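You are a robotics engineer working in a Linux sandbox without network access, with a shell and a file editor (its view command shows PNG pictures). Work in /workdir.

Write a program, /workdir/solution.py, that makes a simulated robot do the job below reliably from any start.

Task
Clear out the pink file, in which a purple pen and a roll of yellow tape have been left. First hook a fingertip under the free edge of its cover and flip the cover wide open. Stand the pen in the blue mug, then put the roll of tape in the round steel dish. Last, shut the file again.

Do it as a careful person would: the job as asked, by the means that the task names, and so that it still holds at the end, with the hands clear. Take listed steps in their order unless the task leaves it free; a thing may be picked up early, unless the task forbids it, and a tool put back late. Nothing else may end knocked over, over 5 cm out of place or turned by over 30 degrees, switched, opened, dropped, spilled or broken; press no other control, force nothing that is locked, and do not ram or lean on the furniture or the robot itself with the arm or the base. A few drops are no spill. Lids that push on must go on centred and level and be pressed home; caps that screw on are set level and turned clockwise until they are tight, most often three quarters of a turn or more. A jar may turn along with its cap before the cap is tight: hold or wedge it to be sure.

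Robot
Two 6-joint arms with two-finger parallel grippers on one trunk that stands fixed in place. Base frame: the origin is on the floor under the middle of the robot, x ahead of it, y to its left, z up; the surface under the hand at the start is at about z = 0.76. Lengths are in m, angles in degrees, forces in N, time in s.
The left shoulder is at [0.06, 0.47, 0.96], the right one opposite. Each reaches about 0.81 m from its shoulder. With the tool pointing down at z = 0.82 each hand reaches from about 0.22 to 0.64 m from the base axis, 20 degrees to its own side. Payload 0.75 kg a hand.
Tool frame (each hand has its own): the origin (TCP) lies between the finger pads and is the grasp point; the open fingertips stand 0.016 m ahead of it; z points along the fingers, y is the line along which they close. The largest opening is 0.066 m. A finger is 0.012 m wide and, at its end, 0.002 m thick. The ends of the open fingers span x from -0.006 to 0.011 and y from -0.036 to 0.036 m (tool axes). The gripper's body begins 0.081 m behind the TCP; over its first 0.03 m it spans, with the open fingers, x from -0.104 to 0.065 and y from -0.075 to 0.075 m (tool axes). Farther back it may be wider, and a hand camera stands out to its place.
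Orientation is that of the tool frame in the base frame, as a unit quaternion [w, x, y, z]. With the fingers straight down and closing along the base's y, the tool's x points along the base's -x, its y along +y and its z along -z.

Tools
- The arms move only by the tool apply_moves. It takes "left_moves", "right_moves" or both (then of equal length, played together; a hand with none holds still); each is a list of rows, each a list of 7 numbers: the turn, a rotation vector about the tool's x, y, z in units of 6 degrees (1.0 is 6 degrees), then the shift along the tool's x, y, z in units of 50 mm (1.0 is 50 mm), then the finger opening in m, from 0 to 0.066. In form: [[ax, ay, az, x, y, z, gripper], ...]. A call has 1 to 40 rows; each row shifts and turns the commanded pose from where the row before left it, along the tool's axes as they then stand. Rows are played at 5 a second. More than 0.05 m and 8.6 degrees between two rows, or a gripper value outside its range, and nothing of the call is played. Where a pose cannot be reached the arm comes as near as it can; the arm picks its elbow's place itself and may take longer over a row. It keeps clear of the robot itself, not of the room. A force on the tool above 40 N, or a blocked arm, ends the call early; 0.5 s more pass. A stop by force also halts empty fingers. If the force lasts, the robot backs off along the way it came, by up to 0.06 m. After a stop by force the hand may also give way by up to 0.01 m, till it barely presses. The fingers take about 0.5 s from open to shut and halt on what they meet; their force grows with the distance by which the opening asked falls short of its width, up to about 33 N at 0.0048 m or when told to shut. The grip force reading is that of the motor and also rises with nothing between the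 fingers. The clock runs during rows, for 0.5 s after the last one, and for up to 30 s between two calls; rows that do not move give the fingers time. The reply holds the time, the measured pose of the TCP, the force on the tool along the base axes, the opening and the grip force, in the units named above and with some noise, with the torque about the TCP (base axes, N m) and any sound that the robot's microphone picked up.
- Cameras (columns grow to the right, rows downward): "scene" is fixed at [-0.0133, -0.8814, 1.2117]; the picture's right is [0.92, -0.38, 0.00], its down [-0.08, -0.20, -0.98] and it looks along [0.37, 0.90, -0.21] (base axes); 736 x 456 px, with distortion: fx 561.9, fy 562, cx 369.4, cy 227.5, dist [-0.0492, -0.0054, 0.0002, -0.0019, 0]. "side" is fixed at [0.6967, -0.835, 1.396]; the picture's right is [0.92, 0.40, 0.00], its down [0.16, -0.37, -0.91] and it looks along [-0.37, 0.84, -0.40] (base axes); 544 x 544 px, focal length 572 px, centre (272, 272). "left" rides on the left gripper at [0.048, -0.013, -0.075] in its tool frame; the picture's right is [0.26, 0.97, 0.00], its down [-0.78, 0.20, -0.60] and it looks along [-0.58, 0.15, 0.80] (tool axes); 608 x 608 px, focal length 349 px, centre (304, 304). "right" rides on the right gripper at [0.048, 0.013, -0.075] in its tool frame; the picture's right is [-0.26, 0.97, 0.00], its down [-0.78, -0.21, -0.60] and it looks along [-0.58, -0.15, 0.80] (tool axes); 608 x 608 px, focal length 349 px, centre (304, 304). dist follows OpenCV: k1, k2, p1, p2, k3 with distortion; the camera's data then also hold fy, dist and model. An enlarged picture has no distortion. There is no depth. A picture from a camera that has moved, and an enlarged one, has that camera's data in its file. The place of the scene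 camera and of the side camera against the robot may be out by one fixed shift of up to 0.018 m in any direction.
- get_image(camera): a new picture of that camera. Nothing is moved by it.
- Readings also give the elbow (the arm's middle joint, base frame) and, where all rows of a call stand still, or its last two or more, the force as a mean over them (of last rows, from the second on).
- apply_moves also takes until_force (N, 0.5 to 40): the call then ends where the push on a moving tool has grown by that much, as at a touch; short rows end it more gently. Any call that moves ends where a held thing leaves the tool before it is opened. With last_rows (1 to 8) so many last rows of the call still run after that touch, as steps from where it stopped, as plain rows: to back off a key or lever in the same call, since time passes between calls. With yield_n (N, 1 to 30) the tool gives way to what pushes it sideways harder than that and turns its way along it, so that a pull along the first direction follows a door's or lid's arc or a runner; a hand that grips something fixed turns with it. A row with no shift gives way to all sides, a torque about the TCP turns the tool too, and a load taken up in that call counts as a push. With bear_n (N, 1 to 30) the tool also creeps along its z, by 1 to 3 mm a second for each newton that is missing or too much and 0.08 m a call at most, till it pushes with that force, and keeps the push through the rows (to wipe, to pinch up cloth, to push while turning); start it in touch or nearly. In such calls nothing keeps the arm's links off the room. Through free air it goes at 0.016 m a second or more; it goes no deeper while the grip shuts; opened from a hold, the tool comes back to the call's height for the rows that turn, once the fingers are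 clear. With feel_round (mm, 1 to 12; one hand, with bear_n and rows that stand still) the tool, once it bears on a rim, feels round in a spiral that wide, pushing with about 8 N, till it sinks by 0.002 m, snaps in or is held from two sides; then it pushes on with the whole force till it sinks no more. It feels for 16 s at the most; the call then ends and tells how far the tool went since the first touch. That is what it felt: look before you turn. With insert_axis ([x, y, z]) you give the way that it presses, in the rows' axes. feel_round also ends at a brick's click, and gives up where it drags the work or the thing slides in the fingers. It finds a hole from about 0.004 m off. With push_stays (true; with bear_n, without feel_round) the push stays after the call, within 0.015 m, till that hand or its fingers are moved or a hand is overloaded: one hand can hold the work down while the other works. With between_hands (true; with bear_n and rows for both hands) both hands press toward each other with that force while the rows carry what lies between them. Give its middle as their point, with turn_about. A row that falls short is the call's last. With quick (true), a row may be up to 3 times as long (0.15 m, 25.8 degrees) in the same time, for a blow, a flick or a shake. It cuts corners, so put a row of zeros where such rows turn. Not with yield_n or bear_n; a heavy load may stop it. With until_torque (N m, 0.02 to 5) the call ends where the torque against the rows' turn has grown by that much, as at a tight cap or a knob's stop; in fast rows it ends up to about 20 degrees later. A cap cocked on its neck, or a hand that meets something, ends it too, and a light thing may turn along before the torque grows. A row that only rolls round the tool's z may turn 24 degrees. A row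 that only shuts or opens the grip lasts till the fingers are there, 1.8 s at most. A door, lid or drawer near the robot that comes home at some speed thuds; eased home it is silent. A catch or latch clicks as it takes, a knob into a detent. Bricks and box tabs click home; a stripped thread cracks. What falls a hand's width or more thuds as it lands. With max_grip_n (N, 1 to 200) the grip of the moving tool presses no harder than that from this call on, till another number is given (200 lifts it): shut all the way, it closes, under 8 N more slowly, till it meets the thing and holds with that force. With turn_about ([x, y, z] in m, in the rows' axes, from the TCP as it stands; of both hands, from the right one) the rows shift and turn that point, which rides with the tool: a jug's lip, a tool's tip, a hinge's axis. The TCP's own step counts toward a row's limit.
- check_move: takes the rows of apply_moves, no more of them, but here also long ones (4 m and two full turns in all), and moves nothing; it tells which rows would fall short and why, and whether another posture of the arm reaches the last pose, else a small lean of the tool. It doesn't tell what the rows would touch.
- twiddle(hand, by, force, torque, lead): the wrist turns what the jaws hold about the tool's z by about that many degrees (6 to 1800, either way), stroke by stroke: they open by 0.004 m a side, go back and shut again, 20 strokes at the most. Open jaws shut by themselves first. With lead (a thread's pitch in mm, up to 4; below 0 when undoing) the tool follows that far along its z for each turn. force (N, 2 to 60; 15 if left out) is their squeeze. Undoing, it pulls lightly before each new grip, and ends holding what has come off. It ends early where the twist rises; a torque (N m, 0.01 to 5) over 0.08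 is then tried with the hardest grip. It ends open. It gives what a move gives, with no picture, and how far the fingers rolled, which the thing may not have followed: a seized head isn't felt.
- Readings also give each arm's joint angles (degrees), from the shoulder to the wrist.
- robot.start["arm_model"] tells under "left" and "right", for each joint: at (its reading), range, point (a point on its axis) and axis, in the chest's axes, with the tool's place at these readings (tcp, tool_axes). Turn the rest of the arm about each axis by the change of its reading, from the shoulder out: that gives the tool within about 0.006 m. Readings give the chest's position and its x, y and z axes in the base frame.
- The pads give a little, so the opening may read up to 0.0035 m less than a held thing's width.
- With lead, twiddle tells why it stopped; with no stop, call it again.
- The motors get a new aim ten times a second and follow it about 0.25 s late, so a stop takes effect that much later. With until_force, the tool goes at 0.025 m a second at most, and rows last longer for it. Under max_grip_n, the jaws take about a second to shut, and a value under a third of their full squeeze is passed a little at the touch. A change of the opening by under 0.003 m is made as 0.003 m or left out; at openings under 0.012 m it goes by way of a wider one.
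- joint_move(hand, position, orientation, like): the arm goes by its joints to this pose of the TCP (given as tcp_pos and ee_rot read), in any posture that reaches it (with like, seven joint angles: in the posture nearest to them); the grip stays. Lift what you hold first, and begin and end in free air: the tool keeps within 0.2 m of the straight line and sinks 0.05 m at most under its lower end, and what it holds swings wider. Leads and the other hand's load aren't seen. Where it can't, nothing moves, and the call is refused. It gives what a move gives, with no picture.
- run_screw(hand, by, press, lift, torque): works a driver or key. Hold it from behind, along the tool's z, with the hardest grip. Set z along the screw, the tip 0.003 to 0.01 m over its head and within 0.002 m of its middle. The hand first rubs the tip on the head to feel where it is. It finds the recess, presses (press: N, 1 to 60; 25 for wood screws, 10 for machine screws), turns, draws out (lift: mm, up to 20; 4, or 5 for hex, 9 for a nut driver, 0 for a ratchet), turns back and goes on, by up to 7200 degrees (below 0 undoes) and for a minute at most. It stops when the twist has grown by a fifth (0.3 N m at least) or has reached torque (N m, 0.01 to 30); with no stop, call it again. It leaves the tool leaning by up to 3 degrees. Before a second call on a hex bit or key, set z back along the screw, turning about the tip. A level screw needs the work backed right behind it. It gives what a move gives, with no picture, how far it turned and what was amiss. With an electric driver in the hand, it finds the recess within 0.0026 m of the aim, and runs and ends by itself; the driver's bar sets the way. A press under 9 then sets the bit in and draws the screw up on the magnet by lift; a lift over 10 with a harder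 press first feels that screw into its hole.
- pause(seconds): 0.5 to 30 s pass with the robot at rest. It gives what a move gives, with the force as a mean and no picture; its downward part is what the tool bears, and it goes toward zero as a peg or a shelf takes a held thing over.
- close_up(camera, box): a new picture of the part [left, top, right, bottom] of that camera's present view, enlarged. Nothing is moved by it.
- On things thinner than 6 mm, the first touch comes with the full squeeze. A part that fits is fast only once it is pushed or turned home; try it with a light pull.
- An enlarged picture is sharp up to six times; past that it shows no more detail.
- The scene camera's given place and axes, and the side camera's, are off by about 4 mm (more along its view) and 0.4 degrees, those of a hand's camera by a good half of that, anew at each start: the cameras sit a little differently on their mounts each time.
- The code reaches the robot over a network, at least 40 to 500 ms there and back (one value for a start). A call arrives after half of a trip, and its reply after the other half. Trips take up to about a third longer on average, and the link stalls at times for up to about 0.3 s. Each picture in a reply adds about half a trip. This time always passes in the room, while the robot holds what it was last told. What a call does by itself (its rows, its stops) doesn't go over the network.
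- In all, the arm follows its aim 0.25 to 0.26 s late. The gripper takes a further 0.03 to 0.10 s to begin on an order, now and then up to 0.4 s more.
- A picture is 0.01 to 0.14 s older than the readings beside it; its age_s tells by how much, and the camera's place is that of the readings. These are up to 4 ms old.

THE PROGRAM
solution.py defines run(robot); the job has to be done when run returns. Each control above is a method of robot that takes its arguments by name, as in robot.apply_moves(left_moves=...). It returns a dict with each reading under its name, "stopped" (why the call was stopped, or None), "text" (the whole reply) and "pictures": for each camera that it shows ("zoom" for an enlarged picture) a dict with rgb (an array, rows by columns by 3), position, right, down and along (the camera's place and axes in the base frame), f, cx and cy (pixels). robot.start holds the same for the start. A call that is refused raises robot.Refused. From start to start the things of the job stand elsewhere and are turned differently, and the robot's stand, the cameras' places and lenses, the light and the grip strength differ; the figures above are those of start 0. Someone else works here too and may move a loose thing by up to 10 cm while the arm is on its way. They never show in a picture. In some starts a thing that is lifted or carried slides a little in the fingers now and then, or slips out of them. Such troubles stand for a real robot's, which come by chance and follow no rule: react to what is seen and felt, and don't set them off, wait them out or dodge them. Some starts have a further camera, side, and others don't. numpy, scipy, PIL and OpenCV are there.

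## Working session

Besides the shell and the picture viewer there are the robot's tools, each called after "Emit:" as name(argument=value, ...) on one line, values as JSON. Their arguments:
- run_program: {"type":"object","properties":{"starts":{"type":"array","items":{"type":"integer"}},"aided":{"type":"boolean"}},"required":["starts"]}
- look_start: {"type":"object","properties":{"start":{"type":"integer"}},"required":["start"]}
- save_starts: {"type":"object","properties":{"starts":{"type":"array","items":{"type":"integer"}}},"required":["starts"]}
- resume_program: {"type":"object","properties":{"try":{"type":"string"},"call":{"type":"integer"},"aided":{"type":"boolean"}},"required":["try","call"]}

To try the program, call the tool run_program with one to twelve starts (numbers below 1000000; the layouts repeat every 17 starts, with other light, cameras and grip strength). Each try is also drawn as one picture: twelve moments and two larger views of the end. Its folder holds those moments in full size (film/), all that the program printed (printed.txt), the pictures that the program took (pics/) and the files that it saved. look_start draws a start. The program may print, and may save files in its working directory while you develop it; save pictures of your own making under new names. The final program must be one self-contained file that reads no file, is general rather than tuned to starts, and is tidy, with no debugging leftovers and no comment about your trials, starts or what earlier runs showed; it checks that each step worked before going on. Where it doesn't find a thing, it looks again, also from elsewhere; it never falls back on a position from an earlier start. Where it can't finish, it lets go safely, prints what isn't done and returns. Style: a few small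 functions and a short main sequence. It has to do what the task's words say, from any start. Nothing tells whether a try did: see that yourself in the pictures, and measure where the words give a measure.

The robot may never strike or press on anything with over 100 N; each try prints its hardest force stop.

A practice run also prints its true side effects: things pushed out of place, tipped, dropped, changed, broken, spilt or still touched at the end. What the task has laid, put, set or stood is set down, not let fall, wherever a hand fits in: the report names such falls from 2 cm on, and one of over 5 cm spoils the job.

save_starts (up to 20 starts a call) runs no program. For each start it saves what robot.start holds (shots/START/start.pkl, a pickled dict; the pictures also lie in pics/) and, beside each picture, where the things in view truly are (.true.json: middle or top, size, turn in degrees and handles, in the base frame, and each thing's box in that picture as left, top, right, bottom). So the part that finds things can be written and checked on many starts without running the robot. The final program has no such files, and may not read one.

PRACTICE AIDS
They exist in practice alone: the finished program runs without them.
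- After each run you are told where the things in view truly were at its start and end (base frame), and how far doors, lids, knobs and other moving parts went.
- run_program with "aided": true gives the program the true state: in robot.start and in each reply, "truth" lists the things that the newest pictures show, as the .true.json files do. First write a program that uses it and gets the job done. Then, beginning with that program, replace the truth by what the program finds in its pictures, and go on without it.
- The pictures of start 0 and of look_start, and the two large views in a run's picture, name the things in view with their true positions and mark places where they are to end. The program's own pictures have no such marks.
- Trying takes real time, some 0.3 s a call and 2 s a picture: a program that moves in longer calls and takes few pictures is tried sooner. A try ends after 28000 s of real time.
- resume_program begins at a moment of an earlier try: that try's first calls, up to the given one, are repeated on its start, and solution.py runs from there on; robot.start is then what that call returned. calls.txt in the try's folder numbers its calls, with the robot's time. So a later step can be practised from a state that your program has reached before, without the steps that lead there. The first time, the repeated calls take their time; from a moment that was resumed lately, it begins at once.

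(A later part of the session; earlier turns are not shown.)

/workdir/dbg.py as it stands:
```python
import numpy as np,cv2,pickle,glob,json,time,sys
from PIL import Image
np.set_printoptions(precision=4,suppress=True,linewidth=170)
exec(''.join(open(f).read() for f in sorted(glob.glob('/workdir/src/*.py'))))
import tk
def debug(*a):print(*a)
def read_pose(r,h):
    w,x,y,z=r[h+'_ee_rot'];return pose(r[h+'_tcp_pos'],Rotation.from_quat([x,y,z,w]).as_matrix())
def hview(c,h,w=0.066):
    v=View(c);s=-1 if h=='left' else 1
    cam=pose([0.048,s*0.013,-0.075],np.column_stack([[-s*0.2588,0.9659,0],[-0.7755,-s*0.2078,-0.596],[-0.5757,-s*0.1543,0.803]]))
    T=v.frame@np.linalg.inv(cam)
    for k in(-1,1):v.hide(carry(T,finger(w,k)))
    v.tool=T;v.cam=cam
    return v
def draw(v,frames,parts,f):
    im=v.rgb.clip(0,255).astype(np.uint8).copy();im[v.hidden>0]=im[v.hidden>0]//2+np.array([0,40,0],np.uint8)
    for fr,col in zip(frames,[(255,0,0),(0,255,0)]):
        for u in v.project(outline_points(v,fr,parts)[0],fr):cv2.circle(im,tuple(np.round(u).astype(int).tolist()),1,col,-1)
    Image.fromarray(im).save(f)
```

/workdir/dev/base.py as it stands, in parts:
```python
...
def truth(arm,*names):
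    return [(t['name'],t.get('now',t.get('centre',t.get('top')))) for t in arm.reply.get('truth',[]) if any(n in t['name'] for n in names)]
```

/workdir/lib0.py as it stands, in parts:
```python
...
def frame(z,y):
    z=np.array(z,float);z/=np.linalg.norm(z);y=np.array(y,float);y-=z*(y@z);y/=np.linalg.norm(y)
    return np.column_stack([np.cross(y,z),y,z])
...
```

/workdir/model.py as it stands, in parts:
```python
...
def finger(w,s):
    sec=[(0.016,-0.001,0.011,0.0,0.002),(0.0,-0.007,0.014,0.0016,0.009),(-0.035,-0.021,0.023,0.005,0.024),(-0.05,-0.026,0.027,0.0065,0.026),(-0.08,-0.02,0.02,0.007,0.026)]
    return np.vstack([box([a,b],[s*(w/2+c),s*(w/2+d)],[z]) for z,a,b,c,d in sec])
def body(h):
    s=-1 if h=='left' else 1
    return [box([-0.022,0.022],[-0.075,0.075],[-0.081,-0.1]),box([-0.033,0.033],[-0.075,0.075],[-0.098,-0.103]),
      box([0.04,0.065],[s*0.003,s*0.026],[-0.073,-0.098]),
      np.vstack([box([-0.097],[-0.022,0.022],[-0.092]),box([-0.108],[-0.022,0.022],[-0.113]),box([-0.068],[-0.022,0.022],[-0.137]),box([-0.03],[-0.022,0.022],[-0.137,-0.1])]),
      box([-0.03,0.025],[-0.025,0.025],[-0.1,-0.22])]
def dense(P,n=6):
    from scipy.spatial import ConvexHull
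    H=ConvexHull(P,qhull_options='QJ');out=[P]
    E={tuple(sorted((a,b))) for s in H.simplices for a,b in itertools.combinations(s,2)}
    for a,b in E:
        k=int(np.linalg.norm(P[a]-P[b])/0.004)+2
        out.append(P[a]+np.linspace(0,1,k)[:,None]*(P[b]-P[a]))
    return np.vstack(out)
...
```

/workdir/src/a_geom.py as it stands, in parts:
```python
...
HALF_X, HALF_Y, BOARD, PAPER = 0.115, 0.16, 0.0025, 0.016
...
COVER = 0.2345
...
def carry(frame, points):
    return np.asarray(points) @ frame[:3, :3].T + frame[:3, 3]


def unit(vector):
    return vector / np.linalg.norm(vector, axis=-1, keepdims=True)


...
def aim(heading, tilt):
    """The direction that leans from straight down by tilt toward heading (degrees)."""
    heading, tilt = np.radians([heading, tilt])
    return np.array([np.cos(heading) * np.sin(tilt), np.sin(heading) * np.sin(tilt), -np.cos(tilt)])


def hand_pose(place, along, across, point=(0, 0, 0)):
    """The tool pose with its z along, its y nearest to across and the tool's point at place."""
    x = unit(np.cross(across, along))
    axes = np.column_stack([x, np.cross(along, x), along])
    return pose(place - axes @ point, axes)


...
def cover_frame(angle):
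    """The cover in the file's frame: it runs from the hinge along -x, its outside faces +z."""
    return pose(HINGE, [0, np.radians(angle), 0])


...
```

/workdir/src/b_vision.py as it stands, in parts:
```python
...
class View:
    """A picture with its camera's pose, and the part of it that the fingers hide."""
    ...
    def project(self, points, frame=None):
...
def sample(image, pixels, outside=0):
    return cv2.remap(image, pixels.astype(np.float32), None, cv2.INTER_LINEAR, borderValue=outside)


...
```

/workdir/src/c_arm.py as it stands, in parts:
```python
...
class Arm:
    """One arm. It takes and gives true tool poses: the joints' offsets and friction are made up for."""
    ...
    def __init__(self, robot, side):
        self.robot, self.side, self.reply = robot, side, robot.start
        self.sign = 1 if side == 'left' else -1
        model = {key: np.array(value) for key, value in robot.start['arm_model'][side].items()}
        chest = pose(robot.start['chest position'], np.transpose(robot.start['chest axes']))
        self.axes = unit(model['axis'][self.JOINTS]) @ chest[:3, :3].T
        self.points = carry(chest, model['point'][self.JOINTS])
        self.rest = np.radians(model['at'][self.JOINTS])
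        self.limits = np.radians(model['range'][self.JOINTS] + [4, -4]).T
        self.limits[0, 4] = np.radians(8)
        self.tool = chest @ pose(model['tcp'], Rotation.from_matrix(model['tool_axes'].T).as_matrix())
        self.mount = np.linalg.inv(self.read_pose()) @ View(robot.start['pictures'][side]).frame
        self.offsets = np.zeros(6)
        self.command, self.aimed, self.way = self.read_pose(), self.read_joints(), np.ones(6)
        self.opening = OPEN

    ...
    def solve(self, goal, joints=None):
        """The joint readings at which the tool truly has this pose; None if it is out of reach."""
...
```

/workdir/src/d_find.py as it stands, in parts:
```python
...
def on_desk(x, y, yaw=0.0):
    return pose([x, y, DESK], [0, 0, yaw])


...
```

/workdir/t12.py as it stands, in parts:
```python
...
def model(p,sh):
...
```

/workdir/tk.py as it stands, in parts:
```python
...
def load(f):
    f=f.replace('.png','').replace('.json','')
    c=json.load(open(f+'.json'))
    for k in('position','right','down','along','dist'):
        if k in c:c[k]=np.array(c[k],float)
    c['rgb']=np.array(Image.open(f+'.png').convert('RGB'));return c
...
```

View /workdir/v/m.jpg

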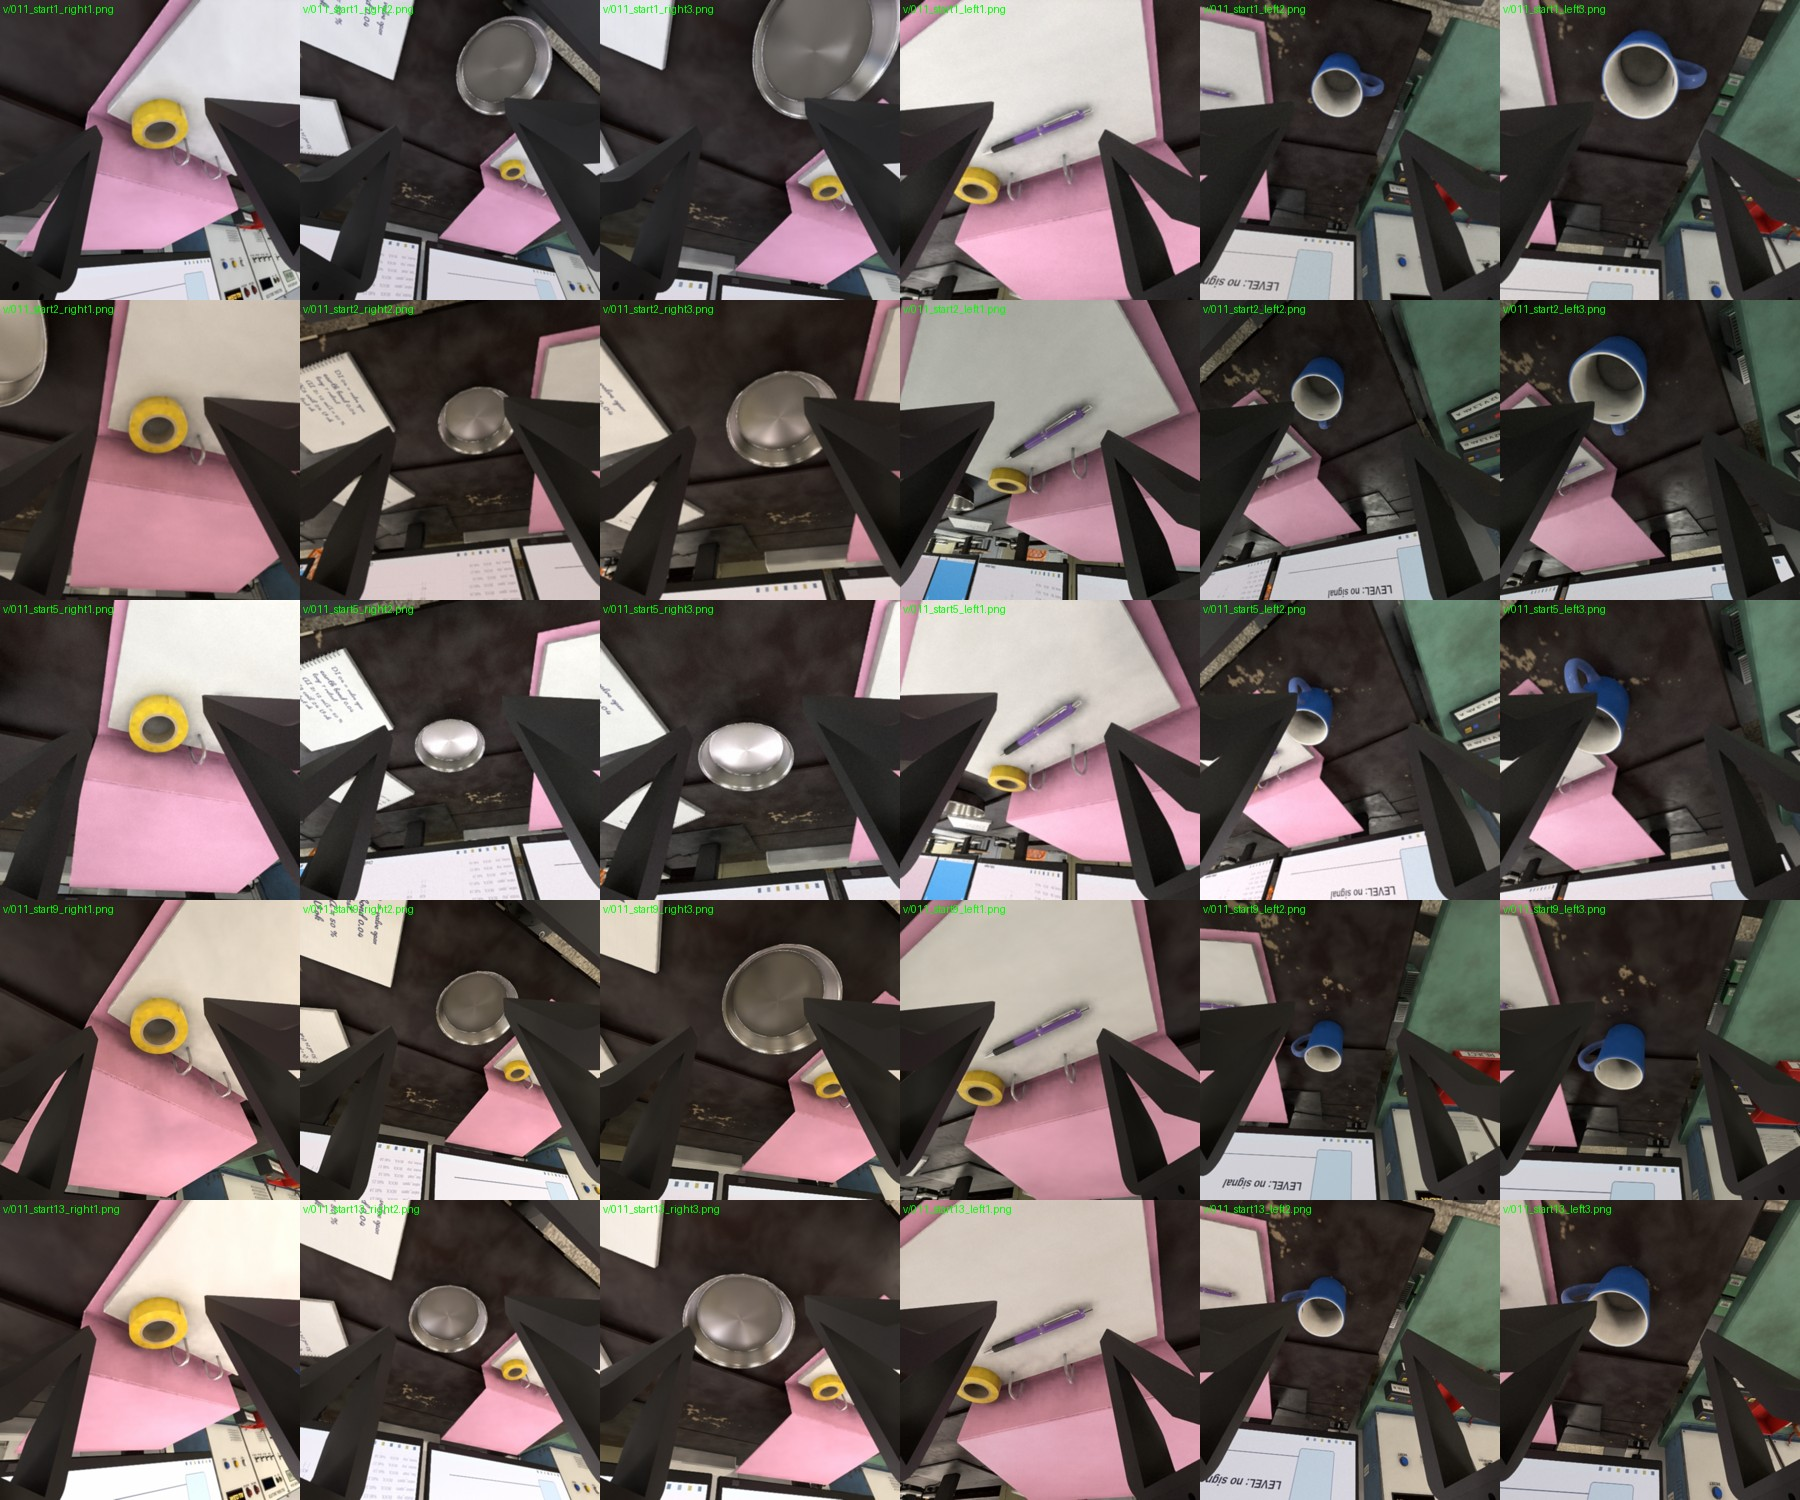

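```bash
cd /workdir && cat > t16.py <<'EOF'
from dbg import *
import model
class Rb:pass
r=Rb();r.start=pickle.load(open('shots/0/start.pkl','rb'))
a=Arm(r,'right')
B=np.vstack([model.dense(b) for b in model.body('right')])
def boxd(P,lo,hi):
    d=np.maximum(np.array(lo)-P,P-np.array(hi));return (np.linalg.norm(np.maximum(d,0),axis=1)+np.minimum(d.max(1),0)).min()*1000
for rho in(0.1,0.085):
 for az in(60,52,45):
  for tl in(62,70,76):
    ang=181;w=0.066;d=0.042
    g=hand_pose(carry(cover_frame(ang),[-rho,-HALF_Y,0]),aim(az,tl),cover_frame(170)[:3,2],[0.004,w/2+0.091*d+0.001,0.016-d])
    F=[model.dense(finger(w,s)) for s in(-1,1)]
    ci=np.linalg.inv(cover_frame(170))@g
    cd=[boxd(carry(ci,P),[-COVER,-HALF_Y,-0.00125],[0,HALF_Y,0.00125]) for P in F+[B]]
    A=carry(g,np.vstack(F+[B]))
    qs=[a.solve(on_desk(x,y)@g) for x,y in((0.37,0.2),(0.385,0.22),(0.37,-0.15))]
    print(rho,az,tl,np.round(cd),'spine',round(boxd(A,[0.1,-0.16,0],[0.115,0.16,0.075])),'zmin',round(A[:,2].min()*1000),[None if q is None else np.degrees(q).round().astype(int).tolist() for q in qs])
for s in(1,2,5,9,13):
    for n in('right0','right1','left0','left1'):
        t=pickle.load(open(f'runs/011_start{s}/{n}.pkl','rb'))[4]
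        print(s,n,[(x['centre'],x['yaw'],x['tilt']) for x in t if x['name']=='pen'])
EOF
python3 t16.py
```

```text
0.1 60 62 [17.  9. 30.] spine 29 zmin 58 [None, None, [6, 39, 96, 92, 46, 134]]
0.1 60 70 [26. 11. 25.] spine 22 zmin 55 [None, None, [5, 40, 98, 102, 52, 125]]
0.1 60 76 [33. 13. 21.] spine 17 zmin 48 [None, None, [4, 42, 99, 108, 58, 120]]
0.1 52 62 [15.  6. 26.] spine 30 zmin 58 [None, None, [8, 37, 99, 102, 39, 131]]
0.1 52 70 [25.  9. 24.] spine 23 zmin 55 [None, None, [6, 38, 102, 113, 47, 120]]
0.1 52 76 [32. 11. 18.] spine 17 zmin 48 [[43, 65, 49, 138, 13, 121], None, [5, 40, 103, 119, 53, 115]]
0.1 45 62 [14.  5. 21.] spine 31 zmin 58 [None, None, [10, 36, 102, 112, 34, 127]]
0.1 45 70 [24.  8. 20.] spine 24 zmin 55 [None, None, [8, 37, 104, 124, 43, 115]]
0.1 45 76 [31. 10. 19.] spine 18 zmin 49 [None, None, [8, 39, 106, 130, 50, 110]]
0.085 60 62 [20.  7. 33.] spine 33 zmin 58 [[43, 66, 40, 50, 20, -157], None, [6, 37, 100, 94, 46, 131]]
0.085 60 70 [29.  9. 32.] spine 28 zmin 55 [[42, 63, 49, 94, 17, 160], None, [5, 38, 102, 104, 53, 122]]
0.085 60 76 [36. 10. 29.] spine 24 zmin 48 [[42, 63, 53, 122, 21, 133], None, [4, 40, 103, 109, 59, 117]]
0.085 52 62 [18.  3. 27.] spine 33 zmin 58 [[44, 65, 42, 30, 13, -133], None, [8, 35, 103, 105, 39, 128]]
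0.085 52 70 [28.  6. 27.] spine 27 zmin 55 [None, None, [7, 37, 106, 115, 47, 118]]
0.085 52 76 [35.  8. 24.] spine 21 zmin 49 [[44, 62, 55, 149, 15, 110], None, [6, 38, 107, 120, 54, 112]]
0.085 45 62 [17.  2. 22.] spine 32 zmin 58 [[46, 65, 42, -5, 12, -93], None, [10, 34, 106, 116, 34, 123]]
0.085 45 70 [27.  5. 21.] spine 28 zmin 56 [None, None, [9, 35, 108, 126, 44, 113]]
0.085 45 76 [34.  7. 20.] spine 22 zmin 49 [None, None, [8, 37, 110, 131, 51, 108]]
1 right0 []
1 right1 [([0.39, 0.172, 0.781], -90.0, 0)]
1 left0 []
1 left1 [([0.39, 0.172, 0.781], -90.0, 0)]
2 right0 []
2 right1 [([0.391, -0.126, 0.781], -90.0, 0)]
2 left0 []
2 left1 [([0.391, -0.126, 0.781], -90.0, 0)]
5 right0 []
5 right1 [([0.391, -0.127, 0.781], -90.0, 0)]
5 left0 []
5 left1 [([0.391, -0.127, 0.781], -90.0, 0)]
9 right0 []
9 right1 [([0.391, 0.123, 0.781], -90.0, 0)]
9 left0 []
9 left1 [([0.391, 0.123, 0.781], -90.0, 0)]
13 right0 []
13 right1 [([0.39, 0.172, 0.781], -90.0, 0)]
13 left0 []
13 left1 [([0.39, 0.172, 0.781], -90.0, 0)]
```

```bash
cd /workdir && sed -i 's/+ \[4, -4\]).T/+ [2, -2]).T/' src/c_arm.py && sed -i 's/for rho in(0.1,0.085)/for rho in(0.08,0.068)/; s/for az in(60,52,45)/for az in(60,68,76)/; s/for tl in(62,70,76)/for tl in(70,76)/; s/ang=181;w=0.066;d=0.042/ang=183;w=0.066;d=0.036/' t16.py && sed -i "s/^for s in(1,2,5,9,13)/for s in(2,)/; s/for n in('right0','right1','left0','left1')/for n in('left1','left2','left3')/" t16.py && python3 t16.py
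```

```text
0.08 60 70 [30. 11. 38.] spine 33 zmin 54 [[42, 61, 54, 103, 17, 151], None, [4, 38, 104, 104, 53, 121]]
0.08 60 76 [36. 12. 36.] spine 30 zmin 47 [[42, 61, 58, 127, 22, 127], [43, 67, 44, 111, 18, 144], [3, 39, 105, 109, 60, 116]]
0.08 68 70 [31. 13. 44.] spine 40 zmin 54 [[40, 63, 50, 91, 26, 158], None, [2, 40, 99, 94, 59, 124]]
0.08 68 76 [37. 14. 44.] spine 39 zmin 46 [[40, 63, 54, 110, 29, 140], None, [1, 42, 100, 99, 65, 120]]
0.08 76 70 [32. 14. 49.] spine 50 zmin 54 [[38, 66, 44, 83, 35, 163], None, [1, 42, 93, 86, 65, 127]]
0.08 76 76 [38. 15. 50.] spine 50 zmin 46 [[38, 66, 47, 97, 37, 150], None, [0, 44, 94, 91, 70, 124]]
0.068 60 70 [32.  8. 39.] spine 31 zmin 55 [[43, 59, 58, 111, 17, 143], [44, 65, 45, 88, 15, 167], [4, 36, 107, 105, 54, 119]]
0.068 60 76 [38. 10. 39.] spine 31 zmin 47 [[43, 59, 62, 133, 23, 121], [43, 65, 49, 120, 19, 136], [3, 38, 108, 110, 60, 114]]
0.068 68 70 [34. 10. 45.] spine 35 zmin 54 [[41, 60, 55, 97, 25, 153], [42, 68, 40, 81, 25, 171], [3, 38, 102, 96, 59, 122]]
0.068 68 76 [40. 11. 45.] spine 35 zmin 47 [[41, 61, 58, 115, 29, 135], [41, 67, 45, 103, 27, 149], [1, 40, 103, 100, 65, 118]]
0.068 76 70 [35. 11. 50.] spine 40 zmin 54 [[39, 63, 50, 87, 34, 158], None, [1, 41, 97, 87, 65, 125]]
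0.068 76 76 [41. 12. 50.] spine 40 zmin 47 [[39, 63, 53, 101, 37, 145], None, [0, 43, 97, 92, 70, 122]]
2 left1 [([0.391, -0.126, 0.781], -90.0, 0)]
2 left2 [([0.423, -0.083, 0.781], -91.0, 0)]
2 left3 [([0.423, -0.083, 0.781], -91.0, 0)]
```

```bash
cd /workdir && cat >> dbg.py <<'EOF'
def kview(f):
    fr,tool,rgb,hid,tr=pickle.load(open(f,'rb'))[:5]
    v=View(dict(rgb=rgb,position=fr[:3,3],right=fr[:3,0],down=fr[:3,1],along=fr[:3,2],f=348.8,cx=304,cy=304))
    v.rgb=rgb.astype(np.float32);v.hidden=hid.astype(np.float32);v.tool=tool;v.truth={t['name']:t for t in tr or []}
    return v
EOF
cat > t17.py <<'EOF'
from dbg import *
np.set_printoptions(precision=2)
for h in('right','left'):
  P=[]
  for s in (0,1,2,3,4,5,6,8,9,10,11,12):
    c=tk.load(sorted(glob.glob(f'runs/007_start{s}/pics/*{h}.png'))[-1]);p=np.median(c['rgb'][200:260,250:350].reshape(-1,3),0);P.append(p/p[1])
  print(np.mean(P,0),np.min(P,0),np.max(P,0))
for s in(1,2,5,9,13):
  for h in('right','left'):
    p=np.median(kview(f'runs/011_start{s}/{h}P.pkl').rgb[200:260,250:350].reshape(-1,3),0);g=np.array([1.37,1,1.22])/(p/p[1])
    v=kview(f'runs/011_start{s}/{h}1.pkl');y0=v.truth['insulating tape']['centre'][1]+0.095
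    def col(v,P):
        u=v.project(np.array(P,float).reshape(1,-1,3));return (sample(v.rgb,u)[0]*g)
    out=['paper',np.median(col(v,[[0.34,y0+d,0.776] for d in(-0.05,0,0.05)]),0).round()]
    if h=='left':
        c=np.array(v.truth['pen']['centre'])
        out+=['pen',col(v,[c+[0,d,0] for d in(-0.04,-0.01,0.005,0.03,0.045)]).round().tolist()]
        v=kview(f'runs/011_start{s}/left3.pkl');m=np.array(v.truth['mug blue']['top']);d=unit((v.frame[:3,3]-m)*[1,1,0])
        out+=['mug',col(v,[m+d*0.039+[0,0,0.05]]).round()]
    else:
        c=np.array(v.truth['insulating tape']['centre'])
        out+=['tape',col(v,[c+[0.024,0,0.01],c+[-0.031,0,0]]).round().tolist(),'spine',col(v,[[0.482,y0-0.08,0.79]]).round()]
    print(s,h,g,*out)
EOF
python3 t17.py
cat > t18.py <<'EOF'
from dbg import *
ims=[]
for f,name,z,half in(('1/right1','insulating tape',0.795,0.06),('2/right1','insulating tape',0.795,0.06),('1/left1','pen',0.781,0.1),('2/left1','pen',0.781,0.1),('1/left3','mug blue',0.855,0.08),('9/left2','mug blue',0.855,0.08),('2/right3','parts dish',0.802,0.1),('9/right2','parts dish',0.802,0.1)):
    v=kview(f'runs/011_start{f}.pkl');t=v.truth[name];c=np.array(t.get('centre',t.get('top')))
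    g=np.linspace(-half,half,440)
    P=np.stack([c[0]-g[:,None]+0*g,c[1]-g+0*g[:,None],np.full((440,440),z)],-1)
    im=sample(v.rgb,v.project(P)).clip(0,255).astype(np.uint8).copy()
    k=220/half
    for r in {'insulating tape':(0.031,0.016),'pen':(0.071,),'mug blue':(0.039,),'parts dish':(0.074,)}[name]:cv2.circle(im,(220,220),int(r*k),(255,0,0),1)
    cv2.circle(im,(220,220),2,(255,0,0),-1);ims.append(im)
Image.fromarray(np.vstack([np.hstack(ims[:4]),np.hstack(ims[4:])])).save('v/a.png')
EOF
python3 t18.py
```

```text
[1.37 1.   1.14] [1.27 1.   1.05] [1.46 1.   1.21]
[1.34 1.   1.16] [1.17 1.   1.1 ] [1.41 1.   1.26]
1 right [1.02 1.   1.02] paper [63. 54. 59.] tape [[187.0, 149.0, 47.0], [195.0, 165.0, 89.0]] spine [[143.  97. 120.]]
1 left [1.   1.   1.05] paper [71. 65. 68.] pen [[68.0, 67.0, 68.0], [116.0, 81.0, 162.0], [119.0, 82.0, 162.0], [105.0, 74.0, 146.0], [104.0, 75.0, 143.0]] mug [[ 40.  69. 133.]]
2 right [0.95 1.   1.12] paper [184. 183. 189.] tape [[167.0, 137.0, 37.0], [170.0, 145.0, 54.0]] spine [[133.  89. 108.]]
2 left [1.01 1.   1.09] paper [41. 38. 40.] pen [[78.0, 76.0, 78.0], [90.0, 76.0, 109.0], [90.0, 75.0, 111.0], [127.0, 120.0, 130.0], [124.0, 121.0, 128.0]] mug [[17. 41. 88.]]
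5 right [1.05 1.   1.07] paper [256. 242. 253.] tape [[224.0, 174.0, 52.0], [251.0, 208.0, 74.0]] spine [[187. 121. 150.]]
5 left [1.05 1.   1.08] paper [61. 52. 57.] pen [[68.0, 63.0, 65.0], [150.0, 109.0, 189.0], [157.0, 121.0, 185.0], [108.0, 74.0, 129.0], [113.0, 81.0, 136.0]] mug [[ 22.  51. 106.]]
9 right [0.96 1.   1.13] paper [59. 52. 54.] tape [[163.0, 129.0, 60.0], [225.0, 187.0, 49.0]] spine [[175. 118. 141.]]
9 left [0.98 1.   1.11] paper [50. 46. 49.] pen [[56.0, 53.0, 55.0], [102.0, 72.0, 140.0], [100.0, 70.0, 138.0], [94.0, 66.0, 130.0], [90.0, 63.0, 126.0]] mug [[ 20.  55. 114.]]
13 right [1.02 1.   1.12] paper [74. 57. 63.] tape [[228.0, 173.0, 64.0], [200.0, 159.0, 81.0]] spine [[152.  96. 117.]]
13 left [0.99 1.   1.11] paper [208. 198. 210.] pen [[46.0, 41.0, 41.0], [113.0, 76.0, 144.0], [117.0, 80.0, 151.0], [95.0, 66.0, 106.0], [97.0, 70.0, 113.0]] mug [[ 22.  53. 111.]]
```

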